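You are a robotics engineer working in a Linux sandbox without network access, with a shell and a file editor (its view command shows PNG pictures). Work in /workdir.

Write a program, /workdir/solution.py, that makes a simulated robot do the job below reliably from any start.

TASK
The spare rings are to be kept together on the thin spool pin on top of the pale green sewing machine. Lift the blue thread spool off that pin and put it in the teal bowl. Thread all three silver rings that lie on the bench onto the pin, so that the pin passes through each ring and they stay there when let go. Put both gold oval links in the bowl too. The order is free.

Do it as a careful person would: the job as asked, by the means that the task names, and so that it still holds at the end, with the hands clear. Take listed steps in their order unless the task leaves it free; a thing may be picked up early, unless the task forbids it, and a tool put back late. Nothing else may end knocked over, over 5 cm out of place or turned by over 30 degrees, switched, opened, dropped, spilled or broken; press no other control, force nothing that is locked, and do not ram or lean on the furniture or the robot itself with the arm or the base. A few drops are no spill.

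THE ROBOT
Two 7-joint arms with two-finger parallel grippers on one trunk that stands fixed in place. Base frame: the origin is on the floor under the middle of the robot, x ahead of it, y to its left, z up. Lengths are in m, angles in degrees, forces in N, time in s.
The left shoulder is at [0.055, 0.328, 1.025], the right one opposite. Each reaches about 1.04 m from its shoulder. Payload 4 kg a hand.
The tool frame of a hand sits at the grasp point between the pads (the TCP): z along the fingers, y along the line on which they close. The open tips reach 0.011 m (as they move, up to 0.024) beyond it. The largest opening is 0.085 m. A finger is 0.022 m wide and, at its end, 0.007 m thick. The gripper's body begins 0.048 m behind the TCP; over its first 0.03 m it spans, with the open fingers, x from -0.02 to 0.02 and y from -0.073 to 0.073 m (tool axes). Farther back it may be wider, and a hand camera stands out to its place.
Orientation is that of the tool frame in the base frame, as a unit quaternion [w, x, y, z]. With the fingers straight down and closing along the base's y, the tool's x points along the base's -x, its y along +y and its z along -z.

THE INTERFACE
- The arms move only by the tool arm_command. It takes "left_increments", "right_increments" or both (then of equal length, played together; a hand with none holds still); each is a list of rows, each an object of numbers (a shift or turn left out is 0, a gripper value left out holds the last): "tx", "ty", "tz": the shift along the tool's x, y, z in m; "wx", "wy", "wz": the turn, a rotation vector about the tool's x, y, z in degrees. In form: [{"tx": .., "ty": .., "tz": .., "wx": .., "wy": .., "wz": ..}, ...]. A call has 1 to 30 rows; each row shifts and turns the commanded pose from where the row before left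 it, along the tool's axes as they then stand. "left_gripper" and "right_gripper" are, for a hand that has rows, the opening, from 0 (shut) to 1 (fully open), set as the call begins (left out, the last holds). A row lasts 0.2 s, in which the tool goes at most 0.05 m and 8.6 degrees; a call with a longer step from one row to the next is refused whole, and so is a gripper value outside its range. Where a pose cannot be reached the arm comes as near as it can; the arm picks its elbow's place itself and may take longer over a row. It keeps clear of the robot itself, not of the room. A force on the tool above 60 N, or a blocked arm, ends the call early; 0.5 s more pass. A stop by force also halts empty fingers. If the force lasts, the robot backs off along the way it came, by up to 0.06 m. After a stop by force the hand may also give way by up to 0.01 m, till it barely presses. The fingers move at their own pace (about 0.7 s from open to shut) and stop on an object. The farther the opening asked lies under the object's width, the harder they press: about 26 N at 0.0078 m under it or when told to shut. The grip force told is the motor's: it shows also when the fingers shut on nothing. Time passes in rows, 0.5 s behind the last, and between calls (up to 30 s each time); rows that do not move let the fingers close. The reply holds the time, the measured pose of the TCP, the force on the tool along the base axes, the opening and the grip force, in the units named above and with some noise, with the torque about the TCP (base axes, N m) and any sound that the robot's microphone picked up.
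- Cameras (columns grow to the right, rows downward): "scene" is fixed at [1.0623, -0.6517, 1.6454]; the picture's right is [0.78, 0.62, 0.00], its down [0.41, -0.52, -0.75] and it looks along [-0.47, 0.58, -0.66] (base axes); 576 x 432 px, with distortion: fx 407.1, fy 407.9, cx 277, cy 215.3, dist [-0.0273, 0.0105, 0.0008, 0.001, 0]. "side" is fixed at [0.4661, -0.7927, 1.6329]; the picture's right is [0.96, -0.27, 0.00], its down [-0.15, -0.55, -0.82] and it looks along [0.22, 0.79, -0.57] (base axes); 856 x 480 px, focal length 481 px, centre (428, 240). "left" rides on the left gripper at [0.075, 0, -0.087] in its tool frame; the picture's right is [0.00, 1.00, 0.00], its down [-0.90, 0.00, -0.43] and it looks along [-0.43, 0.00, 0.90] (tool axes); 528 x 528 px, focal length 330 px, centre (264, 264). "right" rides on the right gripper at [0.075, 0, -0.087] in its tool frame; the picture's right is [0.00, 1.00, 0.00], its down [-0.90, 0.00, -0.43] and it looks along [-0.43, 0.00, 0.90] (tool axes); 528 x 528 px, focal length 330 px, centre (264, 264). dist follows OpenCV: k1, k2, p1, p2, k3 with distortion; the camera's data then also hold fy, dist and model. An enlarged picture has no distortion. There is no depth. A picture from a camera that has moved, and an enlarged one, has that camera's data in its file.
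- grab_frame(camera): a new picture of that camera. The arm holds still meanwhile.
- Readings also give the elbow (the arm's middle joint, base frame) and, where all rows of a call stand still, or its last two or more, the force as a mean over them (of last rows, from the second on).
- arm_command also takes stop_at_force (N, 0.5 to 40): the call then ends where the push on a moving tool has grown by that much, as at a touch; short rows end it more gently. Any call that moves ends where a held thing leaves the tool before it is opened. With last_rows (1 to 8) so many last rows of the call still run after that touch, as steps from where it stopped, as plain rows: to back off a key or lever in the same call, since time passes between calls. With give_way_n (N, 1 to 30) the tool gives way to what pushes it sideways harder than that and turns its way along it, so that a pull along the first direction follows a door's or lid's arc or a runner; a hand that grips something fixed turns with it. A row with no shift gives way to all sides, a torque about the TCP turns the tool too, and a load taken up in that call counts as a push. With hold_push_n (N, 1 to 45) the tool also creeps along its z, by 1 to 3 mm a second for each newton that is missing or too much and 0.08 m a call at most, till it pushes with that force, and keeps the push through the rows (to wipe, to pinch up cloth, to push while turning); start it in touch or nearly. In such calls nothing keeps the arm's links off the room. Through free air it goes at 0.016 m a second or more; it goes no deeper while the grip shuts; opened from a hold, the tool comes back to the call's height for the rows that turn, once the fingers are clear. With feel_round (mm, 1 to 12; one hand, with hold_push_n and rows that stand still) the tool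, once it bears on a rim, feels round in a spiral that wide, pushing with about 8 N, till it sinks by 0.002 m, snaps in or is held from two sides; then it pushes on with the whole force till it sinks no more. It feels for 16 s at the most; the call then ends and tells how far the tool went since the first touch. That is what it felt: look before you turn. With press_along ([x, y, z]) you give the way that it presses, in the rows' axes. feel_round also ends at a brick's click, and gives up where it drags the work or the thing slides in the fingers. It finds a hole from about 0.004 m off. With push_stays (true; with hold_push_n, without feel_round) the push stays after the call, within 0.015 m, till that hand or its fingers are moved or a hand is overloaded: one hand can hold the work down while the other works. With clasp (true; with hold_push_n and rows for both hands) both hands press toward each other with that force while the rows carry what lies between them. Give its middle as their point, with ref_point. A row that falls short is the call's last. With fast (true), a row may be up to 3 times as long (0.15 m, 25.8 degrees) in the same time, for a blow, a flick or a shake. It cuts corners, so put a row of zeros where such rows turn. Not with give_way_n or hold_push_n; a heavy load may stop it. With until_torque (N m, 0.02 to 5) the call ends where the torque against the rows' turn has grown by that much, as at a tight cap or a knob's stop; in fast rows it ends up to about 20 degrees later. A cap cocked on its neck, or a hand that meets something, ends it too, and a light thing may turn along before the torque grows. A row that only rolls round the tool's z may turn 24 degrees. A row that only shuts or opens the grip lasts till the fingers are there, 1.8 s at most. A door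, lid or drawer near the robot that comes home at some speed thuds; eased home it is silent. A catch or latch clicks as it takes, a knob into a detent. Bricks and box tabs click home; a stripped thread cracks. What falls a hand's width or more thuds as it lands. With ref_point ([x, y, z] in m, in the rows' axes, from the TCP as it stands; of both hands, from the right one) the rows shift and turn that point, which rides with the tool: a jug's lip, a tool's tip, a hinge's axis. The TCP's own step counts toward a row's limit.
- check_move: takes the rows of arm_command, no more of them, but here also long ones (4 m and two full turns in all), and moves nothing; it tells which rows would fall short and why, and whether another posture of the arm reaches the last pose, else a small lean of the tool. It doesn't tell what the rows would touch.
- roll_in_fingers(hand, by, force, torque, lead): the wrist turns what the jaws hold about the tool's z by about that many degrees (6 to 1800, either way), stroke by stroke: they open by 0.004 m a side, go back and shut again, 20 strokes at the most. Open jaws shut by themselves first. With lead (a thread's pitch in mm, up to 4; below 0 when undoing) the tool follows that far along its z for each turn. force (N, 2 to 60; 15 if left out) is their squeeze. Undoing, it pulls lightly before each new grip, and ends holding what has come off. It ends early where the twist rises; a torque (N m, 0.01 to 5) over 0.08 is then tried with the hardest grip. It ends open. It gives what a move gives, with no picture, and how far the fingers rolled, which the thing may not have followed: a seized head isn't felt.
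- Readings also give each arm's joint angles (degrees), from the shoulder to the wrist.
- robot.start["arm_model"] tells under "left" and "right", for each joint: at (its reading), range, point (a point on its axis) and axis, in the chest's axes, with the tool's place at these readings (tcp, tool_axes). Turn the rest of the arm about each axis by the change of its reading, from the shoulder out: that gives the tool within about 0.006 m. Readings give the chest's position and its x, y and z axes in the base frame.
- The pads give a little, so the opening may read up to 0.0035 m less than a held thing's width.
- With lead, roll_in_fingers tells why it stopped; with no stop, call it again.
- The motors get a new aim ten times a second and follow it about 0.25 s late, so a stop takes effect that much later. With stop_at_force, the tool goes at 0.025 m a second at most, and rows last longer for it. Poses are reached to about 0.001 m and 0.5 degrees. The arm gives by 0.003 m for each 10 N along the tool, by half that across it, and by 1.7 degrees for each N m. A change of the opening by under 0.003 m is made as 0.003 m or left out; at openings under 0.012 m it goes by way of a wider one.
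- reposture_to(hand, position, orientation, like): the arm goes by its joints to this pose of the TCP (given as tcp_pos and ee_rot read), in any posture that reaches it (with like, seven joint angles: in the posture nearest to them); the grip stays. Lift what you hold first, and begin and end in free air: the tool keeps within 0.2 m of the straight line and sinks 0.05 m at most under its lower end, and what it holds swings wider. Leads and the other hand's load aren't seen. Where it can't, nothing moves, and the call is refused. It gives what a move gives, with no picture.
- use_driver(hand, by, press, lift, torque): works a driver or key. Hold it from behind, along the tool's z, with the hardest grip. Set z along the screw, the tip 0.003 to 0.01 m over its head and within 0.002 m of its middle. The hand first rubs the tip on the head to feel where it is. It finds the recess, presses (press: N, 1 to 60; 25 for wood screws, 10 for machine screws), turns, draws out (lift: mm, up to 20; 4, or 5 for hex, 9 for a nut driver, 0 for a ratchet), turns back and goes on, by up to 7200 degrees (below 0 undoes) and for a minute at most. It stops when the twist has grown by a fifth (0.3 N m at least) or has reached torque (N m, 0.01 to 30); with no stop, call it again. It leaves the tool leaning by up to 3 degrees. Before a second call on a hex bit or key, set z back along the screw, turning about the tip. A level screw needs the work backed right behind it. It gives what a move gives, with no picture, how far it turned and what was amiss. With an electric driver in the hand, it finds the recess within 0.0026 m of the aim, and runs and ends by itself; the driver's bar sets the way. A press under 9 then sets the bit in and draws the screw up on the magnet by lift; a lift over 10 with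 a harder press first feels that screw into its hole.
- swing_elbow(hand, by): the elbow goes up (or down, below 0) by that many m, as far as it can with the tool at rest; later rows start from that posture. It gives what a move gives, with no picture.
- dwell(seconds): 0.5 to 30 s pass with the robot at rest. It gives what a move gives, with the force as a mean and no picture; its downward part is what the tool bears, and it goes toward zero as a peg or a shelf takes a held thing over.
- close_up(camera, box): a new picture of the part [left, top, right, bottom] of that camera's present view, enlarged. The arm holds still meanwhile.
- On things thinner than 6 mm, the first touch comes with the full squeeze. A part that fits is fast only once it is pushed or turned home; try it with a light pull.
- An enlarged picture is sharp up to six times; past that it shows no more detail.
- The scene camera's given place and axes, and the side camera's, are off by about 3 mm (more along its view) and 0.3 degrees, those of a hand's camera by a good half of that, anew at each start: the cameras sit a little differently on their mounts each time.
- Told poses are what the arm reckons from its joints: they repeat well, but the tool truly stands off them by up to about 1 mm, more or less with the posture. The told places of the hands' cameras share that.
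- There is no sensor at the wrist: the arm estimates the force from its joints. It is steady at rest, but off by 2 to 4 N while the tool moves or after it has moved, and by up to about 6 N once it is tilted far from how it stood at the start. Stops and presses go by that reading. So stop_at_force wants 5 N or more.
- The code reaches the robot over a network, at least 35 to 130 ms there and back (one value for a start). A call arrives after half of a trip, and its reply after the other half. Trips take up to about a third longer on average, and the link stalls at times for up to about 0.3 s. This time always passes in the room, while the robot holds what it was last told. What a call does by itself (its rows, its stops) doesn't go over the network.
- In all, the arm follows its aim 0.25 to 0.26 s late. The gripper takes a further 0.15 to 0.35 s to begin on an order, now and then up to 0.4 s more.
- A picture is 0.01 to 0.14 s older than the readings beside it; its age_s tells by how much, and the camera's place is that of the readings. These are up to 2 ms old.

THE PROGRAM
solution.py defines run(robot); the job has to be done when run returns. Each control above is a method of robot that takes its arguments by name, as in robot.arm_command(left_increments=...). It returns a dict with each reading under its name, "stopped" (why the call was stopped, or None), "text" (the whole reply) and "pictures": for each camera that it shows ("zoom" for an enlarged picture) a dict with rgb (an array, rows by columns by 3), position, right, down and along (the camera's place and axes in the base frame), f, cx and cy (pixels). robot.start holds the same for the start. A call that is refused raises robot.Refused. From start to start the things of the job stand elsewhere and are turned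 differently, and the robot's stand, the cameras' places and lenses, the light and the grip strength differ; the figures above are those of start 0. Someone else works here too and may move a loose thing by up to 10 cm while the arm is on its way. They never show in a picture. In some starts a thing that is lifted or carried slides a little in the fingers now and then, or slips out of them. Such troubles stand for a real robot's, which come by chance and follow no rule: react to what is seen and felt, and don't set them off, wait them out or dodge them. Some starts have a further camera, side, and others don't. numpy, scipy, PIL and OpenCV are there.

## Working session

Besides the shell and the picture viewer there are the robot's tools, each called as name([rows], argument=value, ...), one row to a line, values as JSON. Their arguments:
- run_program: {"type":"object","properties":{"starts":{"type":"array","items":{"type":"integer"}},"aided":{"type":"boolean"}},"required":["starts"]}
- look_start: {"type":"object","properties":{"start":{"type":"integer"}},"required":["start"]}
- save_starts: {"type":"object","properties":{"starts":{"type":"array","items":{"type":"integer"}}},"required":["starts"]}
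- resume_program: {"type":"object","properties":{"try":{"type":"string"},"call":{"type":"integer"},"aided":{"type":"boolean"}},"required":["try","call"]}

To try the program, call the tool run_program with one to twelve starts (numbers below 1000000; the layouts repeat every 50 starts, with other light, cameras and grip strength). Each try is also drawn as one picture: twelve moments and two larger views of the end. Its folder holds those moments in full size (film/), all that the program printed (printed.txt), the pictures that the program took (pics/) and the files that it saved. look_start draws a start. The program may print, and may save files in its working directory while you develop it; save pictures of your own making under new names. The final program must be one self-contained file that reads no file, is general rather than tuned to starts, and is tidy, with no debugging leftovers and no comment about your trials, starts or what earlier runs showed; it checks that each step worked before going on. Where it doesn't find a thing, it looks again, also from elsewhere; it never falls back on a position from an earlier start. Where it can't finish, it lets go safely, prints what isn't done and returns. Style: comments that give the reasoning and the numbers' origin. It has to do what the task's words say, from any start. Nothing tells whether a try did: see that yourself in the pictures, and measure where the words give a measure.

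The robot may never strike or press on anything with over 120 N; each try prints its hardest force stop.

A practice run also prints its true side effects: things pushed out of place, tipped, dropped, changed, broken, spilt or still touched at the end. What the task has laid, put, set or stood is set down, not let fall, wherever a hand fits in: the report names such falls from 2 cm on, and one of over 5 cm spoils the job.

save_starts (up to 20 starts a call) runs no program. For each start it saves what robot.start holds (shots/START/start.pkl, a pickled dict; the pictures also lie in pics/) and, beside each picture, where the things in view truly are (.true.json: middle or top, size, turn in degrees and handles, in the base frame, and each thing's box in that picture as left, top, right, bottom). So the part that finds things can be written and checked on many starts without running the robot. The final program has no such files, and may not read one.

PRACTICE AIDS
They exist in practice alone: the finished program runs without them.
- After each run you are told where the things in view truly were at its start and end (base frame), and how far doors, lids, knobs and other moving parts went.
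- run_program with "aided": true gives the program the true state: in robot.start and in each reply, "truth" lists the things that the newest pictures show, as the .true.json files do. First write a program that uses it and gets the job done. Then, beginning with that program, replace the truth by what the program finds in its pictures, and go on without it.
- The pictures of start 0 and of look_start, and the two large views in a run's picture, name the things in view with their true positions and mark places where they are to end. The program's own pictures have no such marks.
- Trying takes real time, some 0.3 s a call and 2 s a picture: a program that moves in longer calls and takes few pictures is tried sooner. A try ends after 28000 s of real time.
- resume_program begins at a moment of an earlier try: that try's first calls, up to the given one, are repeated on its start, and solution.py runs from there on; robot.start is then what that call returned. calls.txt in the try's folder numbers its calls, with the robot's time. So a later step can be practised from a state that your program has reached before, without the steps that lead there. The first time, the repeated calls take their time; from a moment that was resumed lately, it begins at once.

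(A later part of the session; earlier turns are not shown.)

run_program(starts=[668,669,670,671,672,673,674,675,676,677,678,679])

```text
start 668: the program ran to its end; ended at 431 s after 165 calls; force stops 0; side effects: none; picture: runs/046_start668/film.png
truly, at the start (base frame, m): thread spool middle [0.935, 0.0, 1.092], turned -90.0 degrees; bowl middle [0.726, 0.195, 0.831], turned -57.0 degrees; harness ring middle [0.748, -0.045, 0.803], turned 78.0 degrees; spool pin top [0.935, 0.0, 1.07], turned -90.0 degrees; harness ring middle [0.898, -0.294, 0.803], turned 3.0 degrees; harness ring middle [0.768, -0.156, 0.803], turned 101.0 degrees; hook link middle [0.577, -0.106, 0.802], turned 61.0 degrees; hook link middle [0.633, 0.053, 0.802], turned -86.0 degrees
truly, at the end (base frame, m): thread spool middle [0.731, 0.189, 0.828], turned -147.0 degrees; bowl middle [0.726, 0.195, 0.831], turned -57.0 degrees; harness ring middle [0.933, 0.0, 1.073], turned 75.0 degrees; spool pin top [0.935, 0.0, 1.07], turned -90.0 degrees; harness ring middle [0.932, 0.001, 1.085], turned -18.0 degrees; harness ring middle [0.933, 0.001, 1.079], turned 108.0 degrees; hook link middle [0.727, 0.196, 0.811], turned 125.0 degrees; hook link middle [0.723, 0.194, 0.806], turned 46.0 degrees
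truly, parts that move: sewing machine start button slides from 0 (shut) to 3 (open) mm: -0 at the start, -0 to -0 on the way, -0 at the end; sewing machine hand wheel turns from 0 (shut) to 360 (open) degrees: -0 at the start, -0 to -0 on the way, -0 at the end; ribbon drawer slides from 0 (shut) to 340 (open) mm: 0 at the start, 0 to 0 on the way, 0 at the end; presser foot lifter slides from 0 (shut) to 30 (open) mm: 0.3 at the start, 0.3 to 0.3 on the way, 0.3 at the end; bells drawer slides from 0 (shut) to 120 (open) mm: 0 at the start, 0 to 0 on the way, 0 at the end
link: it is not where it was seen
link: it slipped out of the fingers
ring: it slipped out of the fingers
ring: it slipped out of the fingers
ring: it slipped out of the fingers
Done: spool and links in the bowl, rings on the pin.

start 669: the program ran to its end; ended at 401 s after 141 calls; force stops 0; side effects: none; picture: runs/046_start669/film.png
truly, at the start (base frame, m): thread spool middle [0.885, -0.05, 1.092], turned -90.0 degrees; bowl middle [0.555, 0.217, 0.831], turned 7.0 degrees; harness ring middle [0.64, 0.064, 0.803], turned 46.0 degrees; spool pin top [0.885, -0.05, 1.07], turned -90.0 degrees; harness ring middle [0.712, -0.279, 0.803], turned -42.0 degrees; harness ring middle [0.593, -0.224, 0.803], turned 38.0 degrees; hook link middle [0.665, -0.158, 0.802], turned -27.0 degrees; hook link middle [0.755, -0.021, 0.802], turned -6.0 degrees
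truly, at the end (base frame, m): thread spool middle [0.556, 0.228, 0.828], turned -1.0 degrees; bowl middle [0.555, 0.217, 0.831], turned 7.0 degrees; harness ring middle [0.883, -0.05, 1.073], turned 32.0 degrees; spool pin top [0.885, -0.05, 1.07], turned -90.0 degrees; harness ring middle [0.884, -0.049, 1.079], turned 11.0 degrees; harness ring middle [0.885, -0.048, 1.085], turned 119.0 degrees; hook link middle [0.553, 0.216, 0.811], turned 114.0 degrees; hook link middle [0.557, 0.214, 0.806], turned 108.0 degrees
truly, parts that move: sewing machine start button slides from 0 (shut) to 3 (open) mm: -0 at the start, -0 to -0 on the way, -0 at the end; sewing machine hand wheel turns from 0 (shut) to 360 (open) degrees: -0 at the start, -0 to -0 on the way, -0 at the end; ribbon drawer slides from 0 (shut) to 340 (open) mm: 0 at the start, 0 to 0 on the way, 0 at the end; presser foot lifter slides from 0 (shut) to 30 (open) mm: 0.3 at the start, 0.3 to 0.3 on the way, 0.3 at the end; bells drawer slides from 0 (shut) to 120 (open) mm: 0 at the start, 0 to 0 on the way, 0 at the end; snaps drawer slides from 0 (shut) to 120 (open) mm: 0 at the start, 0 to 0 on the way, 0 at the end
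ring: it slipped out of the fingers
ring: it slipped out of the fingers
Done: spool and links in the bowl, rings on the pin.

start 670: the program ran to its end; ended at 256 s after 104 calls; force stops 0; side effects: none; picture: runs/046_start670/film.png
truly, at the start (base frame, m): thread spool middle [0.885, 0.0, 1.092], turned -90.0 degrees; bowl middle [0.681, 0.292, 0.831], turned 49.0 degrees; harness ring middle [0.555, -0.189, 0.803], turned 15.0 degrees; spool pin top [0.885, 0.0, 1.07], turned -90.0 degrees; harness ring middle [0.654, -0.116, 0.803], turned -135.0 degrees; harness ring middle [0.58, 0.005, 0.803], turned 42.0 degrees; hook link middle [0.549, -0.119, 0.802], turned -51.0 degrees; hook link middle [0.545, 0.217, 0.802], turned 76.0 degrees
truly, at the end (base frame, m): thread spool middle [0.682, 0.29, 0.828], turned -49.0 degrees; bowl middle [0.681, 0.292, 0.831], turned 49.0 degrees; harness ring middle [0.885, 0.001, 1.073], turned 40.0 degrees; spool pin top [0.885, 0.0, 1.07], turned -90.0 degrees; harness ring middle [0.882, 0.002, 1.079], turned -133.0 degrees; harness ring middle [0.882, 0.003, 1.085], turned 40.0 degrees; hook link middle [0.677, 0.289, 0.806], turned 56.0 degrees; hook link middle [0.681, 0.293, 0.811], turned -130.0 degrees
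truly, parts that move: sewing machine start button slides from 0 (shut) to 3 (open) mm: -0 at the start, -0 to -0 on the way, -0 at the end; presser foot lifter slides from 0 (shut) to 30 (open) mm: 0.3 at the start, 0.3 to 0.3 on the way, 0.3 at the end; sewing machine hand wheel turns from 0 (shut) to 360 (open) degrees: -0 at the start, -0 to -0 on the way, -0 at the end; ribbon drawer slides from 0 (shut) to 340 (open) mm: 0 at the start, 0 to 0 on the way, 0 at the end; bells drawer slides from 0 (shut) to 120 (open) mm: 0 at the start, 0 to 0 on the way, 0 at the end
Done: spool and links in the bowl, rings on the pin.

start 671: the program ran to its end; ended at 313 s after 116 calls; force stops 0; side effects: none; picture: runs/046_start671/film.png
truly, at the start (base frame, m): thread spool middle [0.935, -0.05, 1.092], turned -90.0 degrees; bowl middle [0.616, 0.174, 0.831], turned -41.0 degrees; harness ring middle [0.603, -0.122, 0.803], turned -94.0 degrees; spool pin top [0.935, -0.05, 1.07], turned -90.0 degrees; harness ring middle [0.792, -0.013, 0.803], turned 3.0 degrees; harness ring middle [0.71, -0.26, 0.803], turned 53.0 degrees; hook link middle [0.702, -0.131, 0.802], turned -60.0 degrees; hook link middle [0.798, 0.183, 0.802], turned 12.0 degrees
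truly, at the end (base frame, m): thread spool middle [0.619, 0.174, 0.828], turned 178.0 degrees; bowl middle [0.616, 0.174, 0.831], turned -40.0 degrees; harness ring middle [0.932, -0.051, 1.079], turned -65.0 degrees; spool pin top [0.935, -0.05, 1.07], turned -90.0 degrees; harness ring middle [0.933, -0.053, 1.073], turned -1.0 degrees; harness ring middle [0.932, -0.052, 1.085], turned 64.0 degrees; hook link middle [0.615, 0.176, 0.806], turned -91.0 degrees; hook link middle [0.616, 0.179, 0.811], turned -92.0 degrees
truly, parts that move: sewing machine start button slides from 0 (shut) to 3 (open) mm: -0 at the start, -0 to -0 on the way, -0 at the end; sewing machine hand wheel turns from 0 (shut) to 360 (open) degrees: -0 at the start, -0 to -0 on the way, -0 at the end; ribbon drawer slides from 0 (shut) to 340 (open) mm: 0 at the start, 0 to 0 on the way, 0 at the end; presser foot lifter slides from 0 (shut) to 30 (open) mm: 0.3 at the start, 0.3 to 0.3 on the way, 0.3 at the end; bells drawer slides from 0 (shut) to 120 (open) mm: 0 at the start, 0 to 0 on the way, 0 at the end
link: it is not where it was seen
Done: spool and links in the bowl, rings on the pin.

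start 672: the program ran to its end; ended at 276 s after 113 calls; force stops 0; side effects: none; picture: runs/046_start672/film.png
truly, at the start (base frame, m): thread spool middle [0.661, 0.59, 1.092], turned -45.0 degrees; bowl middle [0.337, 0.573, 0.831], turned -56.0 degrees; harness ring middle [0.776, 0.47, 0.803], turned -164.0 degrees; spool pin top [0.661, 0.59, 1.07], turned -45.0 degrees; harness ring middle [0.827, 0.402, 0.803], turned -92.0 degrees; harness ring middle [0.588, 0.404, 0.803], turned -38.0 degrees; hook link middle [0.482, 0.384, 0.802], turned 160.0 degrees; hook link middle [0.41, 0.343, 0.802], turned -132.0 degrees; presser foot lifter middle [0.481, 0.78, 0.922], slid to 0.0003 (shut 0.0, open 0.03)
truly, at the end (base frame, m): thread spool middle [0.318, 0.563, 0.831], turned -86.0 degrees; bowl middle [0.337, 0.573, 0.831], turned -56.0 degrees; harness ring middle [0.662, 0.589, 1.085], turned 159.0 degrees; spool pin top [0.661, 0.59, 1.07], turned -45.0 degrees; harness ring middle [0.661, 0.591, 1.079], turned -84.0 degrees; harness ring middle [0.662, 0.59, 1.073], turned -20.0 degrees; hook link middle [0.34, 0.576, 0.806], turned 161.0 degrees; hook link middle [0.333, 0.571, 0.81], turned 154.0 degrees; presser foot lifter middle [0.481, 0.78, 0.922], slid to 0.0003 (shut 0.0, open 0.03); sewing machine middle [0.59, 0.661, 0.955], turned -45.0 degrees; sewing machine hand wheel middle [0.739, 0.513, 1.02], turned to -0.0 degrees (shut 0.0, open 360.0); sewing machine start button middle [0.634, 0.528, 0.9], slid to -0.0 (shut 0.0, open 0.003)
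truly, parts that move: presser foot lifter slides from 0 (shut) to 30 (open) mm: 0.3 at the start, 0.3 to 0.3 on the way, 0.3 at the end; sewing machine hand wheel turns from 0 (shut) to 360 (open) degrees: -0 at the start, -0 to -0 on the way, -0 at the end; sewing machine start button slides from 0 (shut) to 3 (open) mm: -0 at the start, -0 to -0 on the way, -0 at the end; ribbon drawer slides from 0 (shut) to 340 (open) mm: 0 at the start, 0 to 0 on the way, 0 at the end; bells drawer slides from 0 (shut) to 120 (open) mm: 0 at the start, 0 to 0 on the way, 0 at the end; snaps drawer slides from 0 (shut) to 120 (open) mm: 0 at the start, 0 to 0 on the way, 0 at the end
ring: it is not where it was seen
ring: it lies otherwise than was thought
Done: spool and links in the bowl, rings on the pin.

start 673: the program ran to its end; ended at 312 s after 117 calls; force stops 0; side effects: none; picture: runs/046_start673/film.png
truly, at the start (base frame, m): thread spool middle [0.696, 0.555, 1.092], turned -45.0 degrees; bowl middle [0.358, 0.581, 0.831], turned -134.0 degrees; harness ring middle [0.518, 0.545, 0.803], turned 60.0 degrees; spool pin top [0.696, 0.555, 1.07], turned -45.0 degrees; harness ring middle [0.757, 0.378, 0.803], turned -16.0 degrees; harness ring middle [0.641, 0.209, 0.803], turned -28.0 degrees; hook link middle [0.644, 0.438, 0.802], turned 148.0 degrees; hook link middle [0.47, 0.327, 0.802], turned 148.0 degrees; sewing machine start button middle [0.67, 0.493, 0.9], slid to -0.0 (shut 0.0, open 0.003); sewing machine middle [0.626, 0.626, 0.955], turned -45.0 degrees; sewing machine hand wheel middle [0.774, 0.478, 1.02], turned to -0.0 degrees (shut 0.0, open 360.0)
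truly, at the end (base frame, m): thread spool middle [0.362, 0.566, 0.835], turned 34.0 degrees; bowl middle [0.358, 0.581, 0.831], turned -134.0 degrees; harness ring middle [0.694, 0.555, 1.073], turned 13.0 degrees; spool pin top [0.696, 0.555, 1.07], turned -45.0 degrees; harness ring middle [0.697, 0.555, 1.085], turned -51.0 degrees; harness ring middle [0.698, 0.555, 1.079], turned -3.0 degrees; hook link middle [0.356, 0.582, 0.806], turned -78.0 degrees; hook link middle [0.357, 0.581, 0.811], turned -73.0 degrees; presser foot lifter middle [0.516, 0.745, 0.922], slid to 0.0003 (shut 0.0, open 0.03); sewing machine middle [0.626, 0.626, 0.955], turned -45.0 degrees; sewing machine start button middle [0.67, 0.493, 0.9], slid to -0.0 (shut 0.0, open 0.003); sewing machine hand wheel middle [0.774, 0.478, 1.02], turned to -0.0 degrees (shut 0.0, open 360.0)
truly, parts that move: sewing machine start button slides from 0 (shut) to 3 (open) mm: -0 at the start, -0 to -0 on the way, -0 at the end; sewing machine hand wheel turns from 0 (shut) to 360 (open) degrees: -0 at the start, -0 to -0 on the way, -0 at the end; presser foot lifter slides from 0 (shut) to 30 (open) mm: 0.3 at the start, 0.3 to 0.3 on the way, 0.3 at the end; ribbon drawer slides from 0 (shut) to 340 (open) mm: 0 at the start, 0 to 0 on the way, 0 at the end; bells drawer slides from 0 (shut) to 120 (open) mm: 0 at the start, 0 to 0 on the way, 0 at the end; snaps drawer slides from 0 (shut) to 120 (open) mm: 0 at the start, 0 to 0 on the way, 0 at the end
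Done: spool and links in the bowl, rings on the pin.

start 674: the program ran to its end; ended at 346 s after 130 calls; force stops 0; side effects: none; picture: runs/046_start674/film.png
truly, at the start (base frame, m): thread spool middle [0.935, -0.05, 1.092], turned -90.0 degrees; bowl middle [0.754, 0.105, 0.831], turned 80.0 degrees; harness ring middle [0.703, -0.28, 0.803], turned -23.0 degrees; spool pin top [0.935, -0.05, 1.07], turned -90.0 degrees; harness ring middle [0.587, -0.266, 0.803], turned -155.0 degrees; harness ring middle [0.66, -0.125, 0.803], turned 128.0 degrees; hook link middle [0.589, 0.068, 0.802], turned 66.0 degrees; hook link middle [0.75, -0.021, 0.802], turned -157.0 degrees
truly, at the end (base frame, m): thread spool middle [0.759, 0.094, 0.828], turned -112.0 degrees; bowl middle [0.754, 0.105, 0.831], turned 80.0 degrees; harness ring middle [0.933, -0.053, 1.079], turned 8.0 degrees; spool pin top [0.935, -0.05, 1.07], turned -90.0 degrees; harness ring middle [0.935, -0.047, 1.085], turned -138.0 degrees; harness ring middle [0.933, -0.049, 1.073], turned 147.0 degrees; hook link middle [0.756, 0.107, 0.811], turned 32.0 degrees; hook link middle [0.751, 0.106, 0.806], turned 150.0 degrees
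truly, parts that move: sewing machine start button slides from 0 (shut) to 3 (open) mm: -0 at the start, -0 to -0 on the way, -0 at the end; sewing machine hand wheel turns from 0 (shut) to 360 (open) degrees: -0 at the start, -0 to -0 on the way, -0 at the end; ribbon drawer slides from 0 (shut) to 340 (open) mm: 0 at the start, 0 to 0 on the way, 0 at the end; presser foot lifter slides from 0 (shut) to 30 (open) mm: 0.3 at the start, 0.3 to 0.3 on the way, 0.3 at the end; bells drawer slides from 0 (shut) to 120 (open) mm: 0 at the start, 0 to 0 on the way, 0 at the end
ring: it slipped out of the fingers
Done: spool and links in the bowl, rings on the pin.

start 675: the program ran to its end; ended at 271 s after 105 calls; force stops 0; side effects: none; picture: runs/046_start675/film.png
truly, at the start (base frame, m): thread spool middle [0.935, -0.05, 1.092], turned -90.0 degrees; bowl middle [0.729, 0.241, 0.831], turned 95.0 degrees; harness ring middle [0.738, -0.066, 0.803], turned 112.0 degrees; spool pin top [0.935, -0.05, 1.07], turned -90.0 degrees; harness ring middle [0.831, -0.193, 0.803], turned -8.0 degrees; harness ring middle [0.604, -0.061, 0.803], turned -126.0 degrees; hook link middle [0.595, 0.028, 0.802], turned -65.0 degrees; hook link middle [0.726, 0.079, 0.802], turned -31.0 degrees
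truly, at the end (base frame, m): thread spool middle [0.741, 0.24, 0.828], turned -54.0 degrees; bowl middle [0.729, 0.241, 0.831], turned 95.0 degrees; harness ring middle [0.934, -0.048, 1.073], turned 109.0 degrees; spool pin top [0.935, -0.05, 1.07], turned -90.0 degrees; harness ring middle [0.932, -0.049, 1.085], turned -9.0 degrees; harness ring middle [0.934, -0.049, 1.079], turned -116.0 degrees; hook link middle [0.726, 0.238, 0.811], turned 53.0 degrees; hook link middle [0.727, 0.24, 0.806], turned 52.0 degrees
truly, parts that move: sewing machine start button slides from 0 (shut) to 3 (open) mm: -0 at the start, -0 to -0 on the way, -0 at the end; sewing machine hand wheel turns from 0 (shut) to 360 (open) degrees: -0 at the start, -0 to -0 on the way, -0 at the end; ribbon drawer slides from 0 (shut) to 340 (open) mm: 0 at the start, 0 to 0 on the way, 0 at the end; presser foot lifter slides from 0 (shut) to 30 (open) mm: 0.3 at the start, 0.3 to 0.3 on the way, 0.3 at the end; bells drawer slides from 0 (shut) to 120 (open) mm: 0 at the start, 0 to 0 on the way, 0 at the end
Done: spool and links in the bowl, rings on the pin.

start 676: the program ran to its end; ended at 292 s after 110 calls; force stops 0; side effects: none; picture: runs/046_start676/film.png
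truly, at the start (base frame, m): thread spool middle [0.935, -0.1, 1.092], turned -90.0 degrees; bowl middle [0.742, 0.228, 0.831], turned -9.0 degrees; harness ring middle [0.874, -0.372, 0.803], turned -121.0 degrees; spool pin top [0.935, -0.1, 1.07], turned -90.0 degrees; harness ring middle [0.67, -0.161, 0.803], turned -96.0 degrees; harness ring middle [0.598, -0.075, 0.803], turned 128.0 degrees; hook link middle [0.632, 0.026, 0.802], turned 45.0 degrees; hook link middle [0.775, -0.111, 0.802], turned -153.0 degrees
truly, at the end (base frame, m): thread spool middle [0.747, 0.234, 0.828], turned -50.0 degrees; bowl middle [0.742, 0.228, 0.831], turned -9.0 degrees; harness ring middle [0.933, -0.1, 1.085], turned -123.0 degrees; spool pin top [0.935, -0.1, 1.07], turned -90.0 degrees; harness ring middle [0.932, -0.1, 1.079], turned -76.0 degrees; harness ring middle [0.933, -0.098, 1.073], turned 96.0 degrees; hook link middle [0.741, 0.227, 0.806], turned 36.0 degrees; hook link middle [0.736, 0.224, 0.811], turned -140.0 degrees
truly, parts that move: sewing machine start button slides from 0 (shut) to 3 (open) mm: -0 at the start, -0 to -0 on the way, -0 at the end; sewing machine hand wheel turns from 0 (shut) to 360 (open) degrees: -0 at the start, -0 to -0 on the way, -0 at the end; ribbon drawer slides from 0 (shut) to 340 (open) mm: 0 at the start, 0 to 0 on the way, 0 at the end; presser foot lifter slides from 0 (shut) to 30 (open) mm: 0.3 at the start, 0.3 to 0.3 on the way, 0.3 at the end
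Done: spool and links in the bowl, rings on the pin.

start 677: the program ran to its end; ended at 283 s after 114 calls; force stops 0; side effects: none; picture: runs/046_start677/film.png
truly, at the start (base frame, m): thread spool middle [0.885, 0.05, 1.092], turned -90.0 degrees; bowl middle [0.578, 0.349, 0.831], turned 1.0 degrees; harness ring middle [0.714, -0.139, 0.803], turned 133.0 degrees; spool pin top [0.885, 0.05, 1.07], turned -90.0 degrees; harness ring middle [0.88, -0.099, 0.803], turned -129.0 degrees; harness ring middle [0.603, 0.051, 0.803], turned 59.0 degrees; hook link middle [0.728, 0.284, 0.802], turned 77.0 degrees; hook link middle [0.693, -0.035, 0.802], turned 128.0 degrees
truly, at the end (base frame, m): thread spool middle [0.562, 0.354, 0.826], turned -17.0 degrees; bowl middle [0.578, 0.349, 0.831], turned 1.0 degrees; harness ring middle [0.884, 0.05, 1.079], turned 149.0 degrees; spool pin top [0.885, 0.05, 1.07], turned -90.0 degrees; harness ring middle [0.884, 0.049, 1.085], turned -140.0 degrees; harness ring middle [0.885, 0.049, 1.073], turned 87.0 degrees; hook link middle [0.569, 0.35, 0.809], turned 69.0 degrees; hook link middle [0.58, 0.346, 0.806], turned -103.0 degrees
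truly, parts that move: sewing machine start button slides from 0 (shut) to 3 (open) mm: -0 at the start, -0 to -0 on the way, -0 at the end; sewing machine hand wheel turns from 0 (shut) to 360 (open) degrees: -0 at the start, -0 to -0 on the way, -0 at the end; ribbon drawer slides from 0 (shut) to 340 (open) mm: 0 at the start, 0 to 0 on the way, 0 at the end; presser foot lifter slides from 0 (shut) to 30 (open) mm: 0.3 at the start, 0.3 to 0.3 on the way, 0.3 at the end; bells drawer slides from 0 (shut) to 120 (open) mm: 0 at the start, 0 to 0 on the way, 0 at the end; hutch lamp switch turns from 0 (shut) to 50 (open) degrees: 50 at the start, 50 to 50 on the way, 50 at the end
link: it slipped out of the fingers just over its place
Done: spool and links in the bowl, rings on the pin.

start 678: the program ran to its end; ended at 302 s after 138 calls; force stops 0; side effects: none; picture: runs/046_start678/film.png
truly, at the start (base frame, m): thread spool middle [0.661, 0.661, 1.092], turned -45.0 degrees; bowl middle [0.32, 0.769, 0.831], turned 133.0 degrees; harness ring middle [0.496, 0.617, 0.803], turned -138.0 degrees; spool pin top [0.661, 0.661, 1.07], turned -45.0 degrees; harness ring middle [0.556, 0.26, 0.803], turned 8.0 degrees; harness ring middle [0.739, 0.418, 0.803], turned -47.0 degrees; hook link middle [0.428, 0.723, 0.802], turned -43.0 degrees; hook link middle [0.55, 0.53, 0.802], turned -147.0 degrees; presser foot lifter middle [0.481, 0.851, 0.922], slid to 0.0003 (shut 0.0, open 0.03)
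truly, at the end (base frame, m): thread spool middle [0.318, 0.753, 0.835], turned 13.0 degrees; bowl middle [0.32, 0.769, 0.831], turned 133.0 degrees; harness ring middle [0.661, 0.66, 1.073], turned -112.0 degrees; spool pin top [0.661, 0.661, 1.07], turned -45.0 degrees; harness ring middle [0.66, 0.661, 1.085], turned 84.0 degrees; harness ring middle [0.66, 0.66, 1.079], turned -16.0 degrees; hook link middle [0.32, 0.768, 0.811], turned -87.0 degrees; hook link middle [0.322, 0.765, 0.806], turned -88.0 degrees; sewing machine middle [0.59, 0.732, 0.955], turned -45.0 degrees; presser foot lifter middle [0.481, 0.851, 0.922], slid to 0.0003 (shut 0.0, open 0.03); sewing machine hand wheel middle [0.739, 0.584, 1.02], turned to -0.0 degrees (shut 0.0, open 360.0)
truly, parts that move: presser foot lifter slides from 0 (shut) to 30 (open) mm: 0.3 at the start, 0.3 to 0.3 on the way, 0.3 at the end; sewing machine hand wheel turns from 0 (shut) to 360 (open) degrees: -0 at the start, -0 to -0 on the way, -0 at the end; ribbon drawer slides from 0 (shut) to 340 (open) mm: 0 at the start, 0 to 0 on the way, 0 at the end; sewing machine start button slides from 0 (shut) to 3 (open) mm: -0 at the start, -0 to -0 on the way, -0 at the end; bells drawer slides from 0 (shut) to 120 (open) mm: 0 at the start, 0 to 0 on the way, 0 at the end; snaps drawer slides from 0 (shut) to 120 (open) mm: 0 at the start, 0 to 0 on the way, 0 at the end
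link: it slipped out of the fingers
Done: spool and links in the bowl, rings on the pin.

start 679: the program ran to its end; ended at 282 s after 110 calls; force stops 0; side effects: none; picture: runs/046_start679/film.png
truly, at the start (base frame, m): thread spool middle [0.885, -0.1, 1.092], turned -90.0 degrees; bowl middle [0.595, 0.216, 0.831], turned 71.0 degrees; harness ring middle [0.619, -0.251, 0.803], turned -89.0 degrees; spool pin top [0.885, -0.1, 1.07], turned -90.0 degrees; harness ring middle [0.89, -0.353, 0.803], turned -58.0 degrees; harness ring middle [0.637, -0.066, 0.803], turned -172.0 degrees; hook link middle [0.744, 0.091, 0.802], turned 170.0 degrees; hook link middle [0.574, -0.15, 0.802], turned -42.0 degrees
truly, at the end (base frame, m): thread spool middle [0.593, 0.227, 0.828], turned 3.0 degrees; bowl middle [0.595, 0.216, 0.831], turned 71.0 degrees; harness ring middle [0.884, -0.099, 1.079], turned -91.0 degrees; spool pin top [0.885, -0.1, 1.07], turned -90.0 degrees; harness ring middle [0.884, -0.099, 1.085], turned -41.0 degrees; harness ring middle [0.884, -0.1, 1.073], turned 179.0 degrees; hook link middle [0.593, 0.217, 0.811], turned -92.0 degrees; hook link middle [0.592, 0.217, 0.806], turned 91.0 degrees
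truly, parts that move: sewing machine start button slides from 0 (shut) to 3 (open) mm: -0 at the start, -0 to -0 on the way, -0 at the end; ribbon drawer slides from 0 (shut) to 340 (open) mm: 0 at the start, 0 to 0 on the way, 0 at the end; presser foot lifter slides from 0 (shut) to 30 (open) mm: 0.3 at the start, 0.3 to 0.3 on the way, 0.3 at the end; sewing machine hand wheel turns from 0 (shut) to 360 (open) degrees: -0 at the start, -0 to -0 on the way, 0 at the end; bells drawer slides from 0 (shut) to 120 (open) mm: 0 at the start, 0 to 0 on the way, 0 at the end
ring: it is not where it was seen
Done: spool and links in the bowl, rings on the pin.
```

```bash
cd /workdir; md5sum solution.py dev/final_v2.py; ls runs | tail -15
```

```text
05e11e0c1d5d3f8314f5f082906b1e5e  solution.py
05e11e0c1d5d3f8314f5f082906b1e5e  dev/final_v2.py
044_start666
044_start667
045_start660
046_start668
046_start669
046_start670
046_start671
046_start672
046_start673
046_start674
046_start675
046_start676
046_start677
046_start678
046_start679
```

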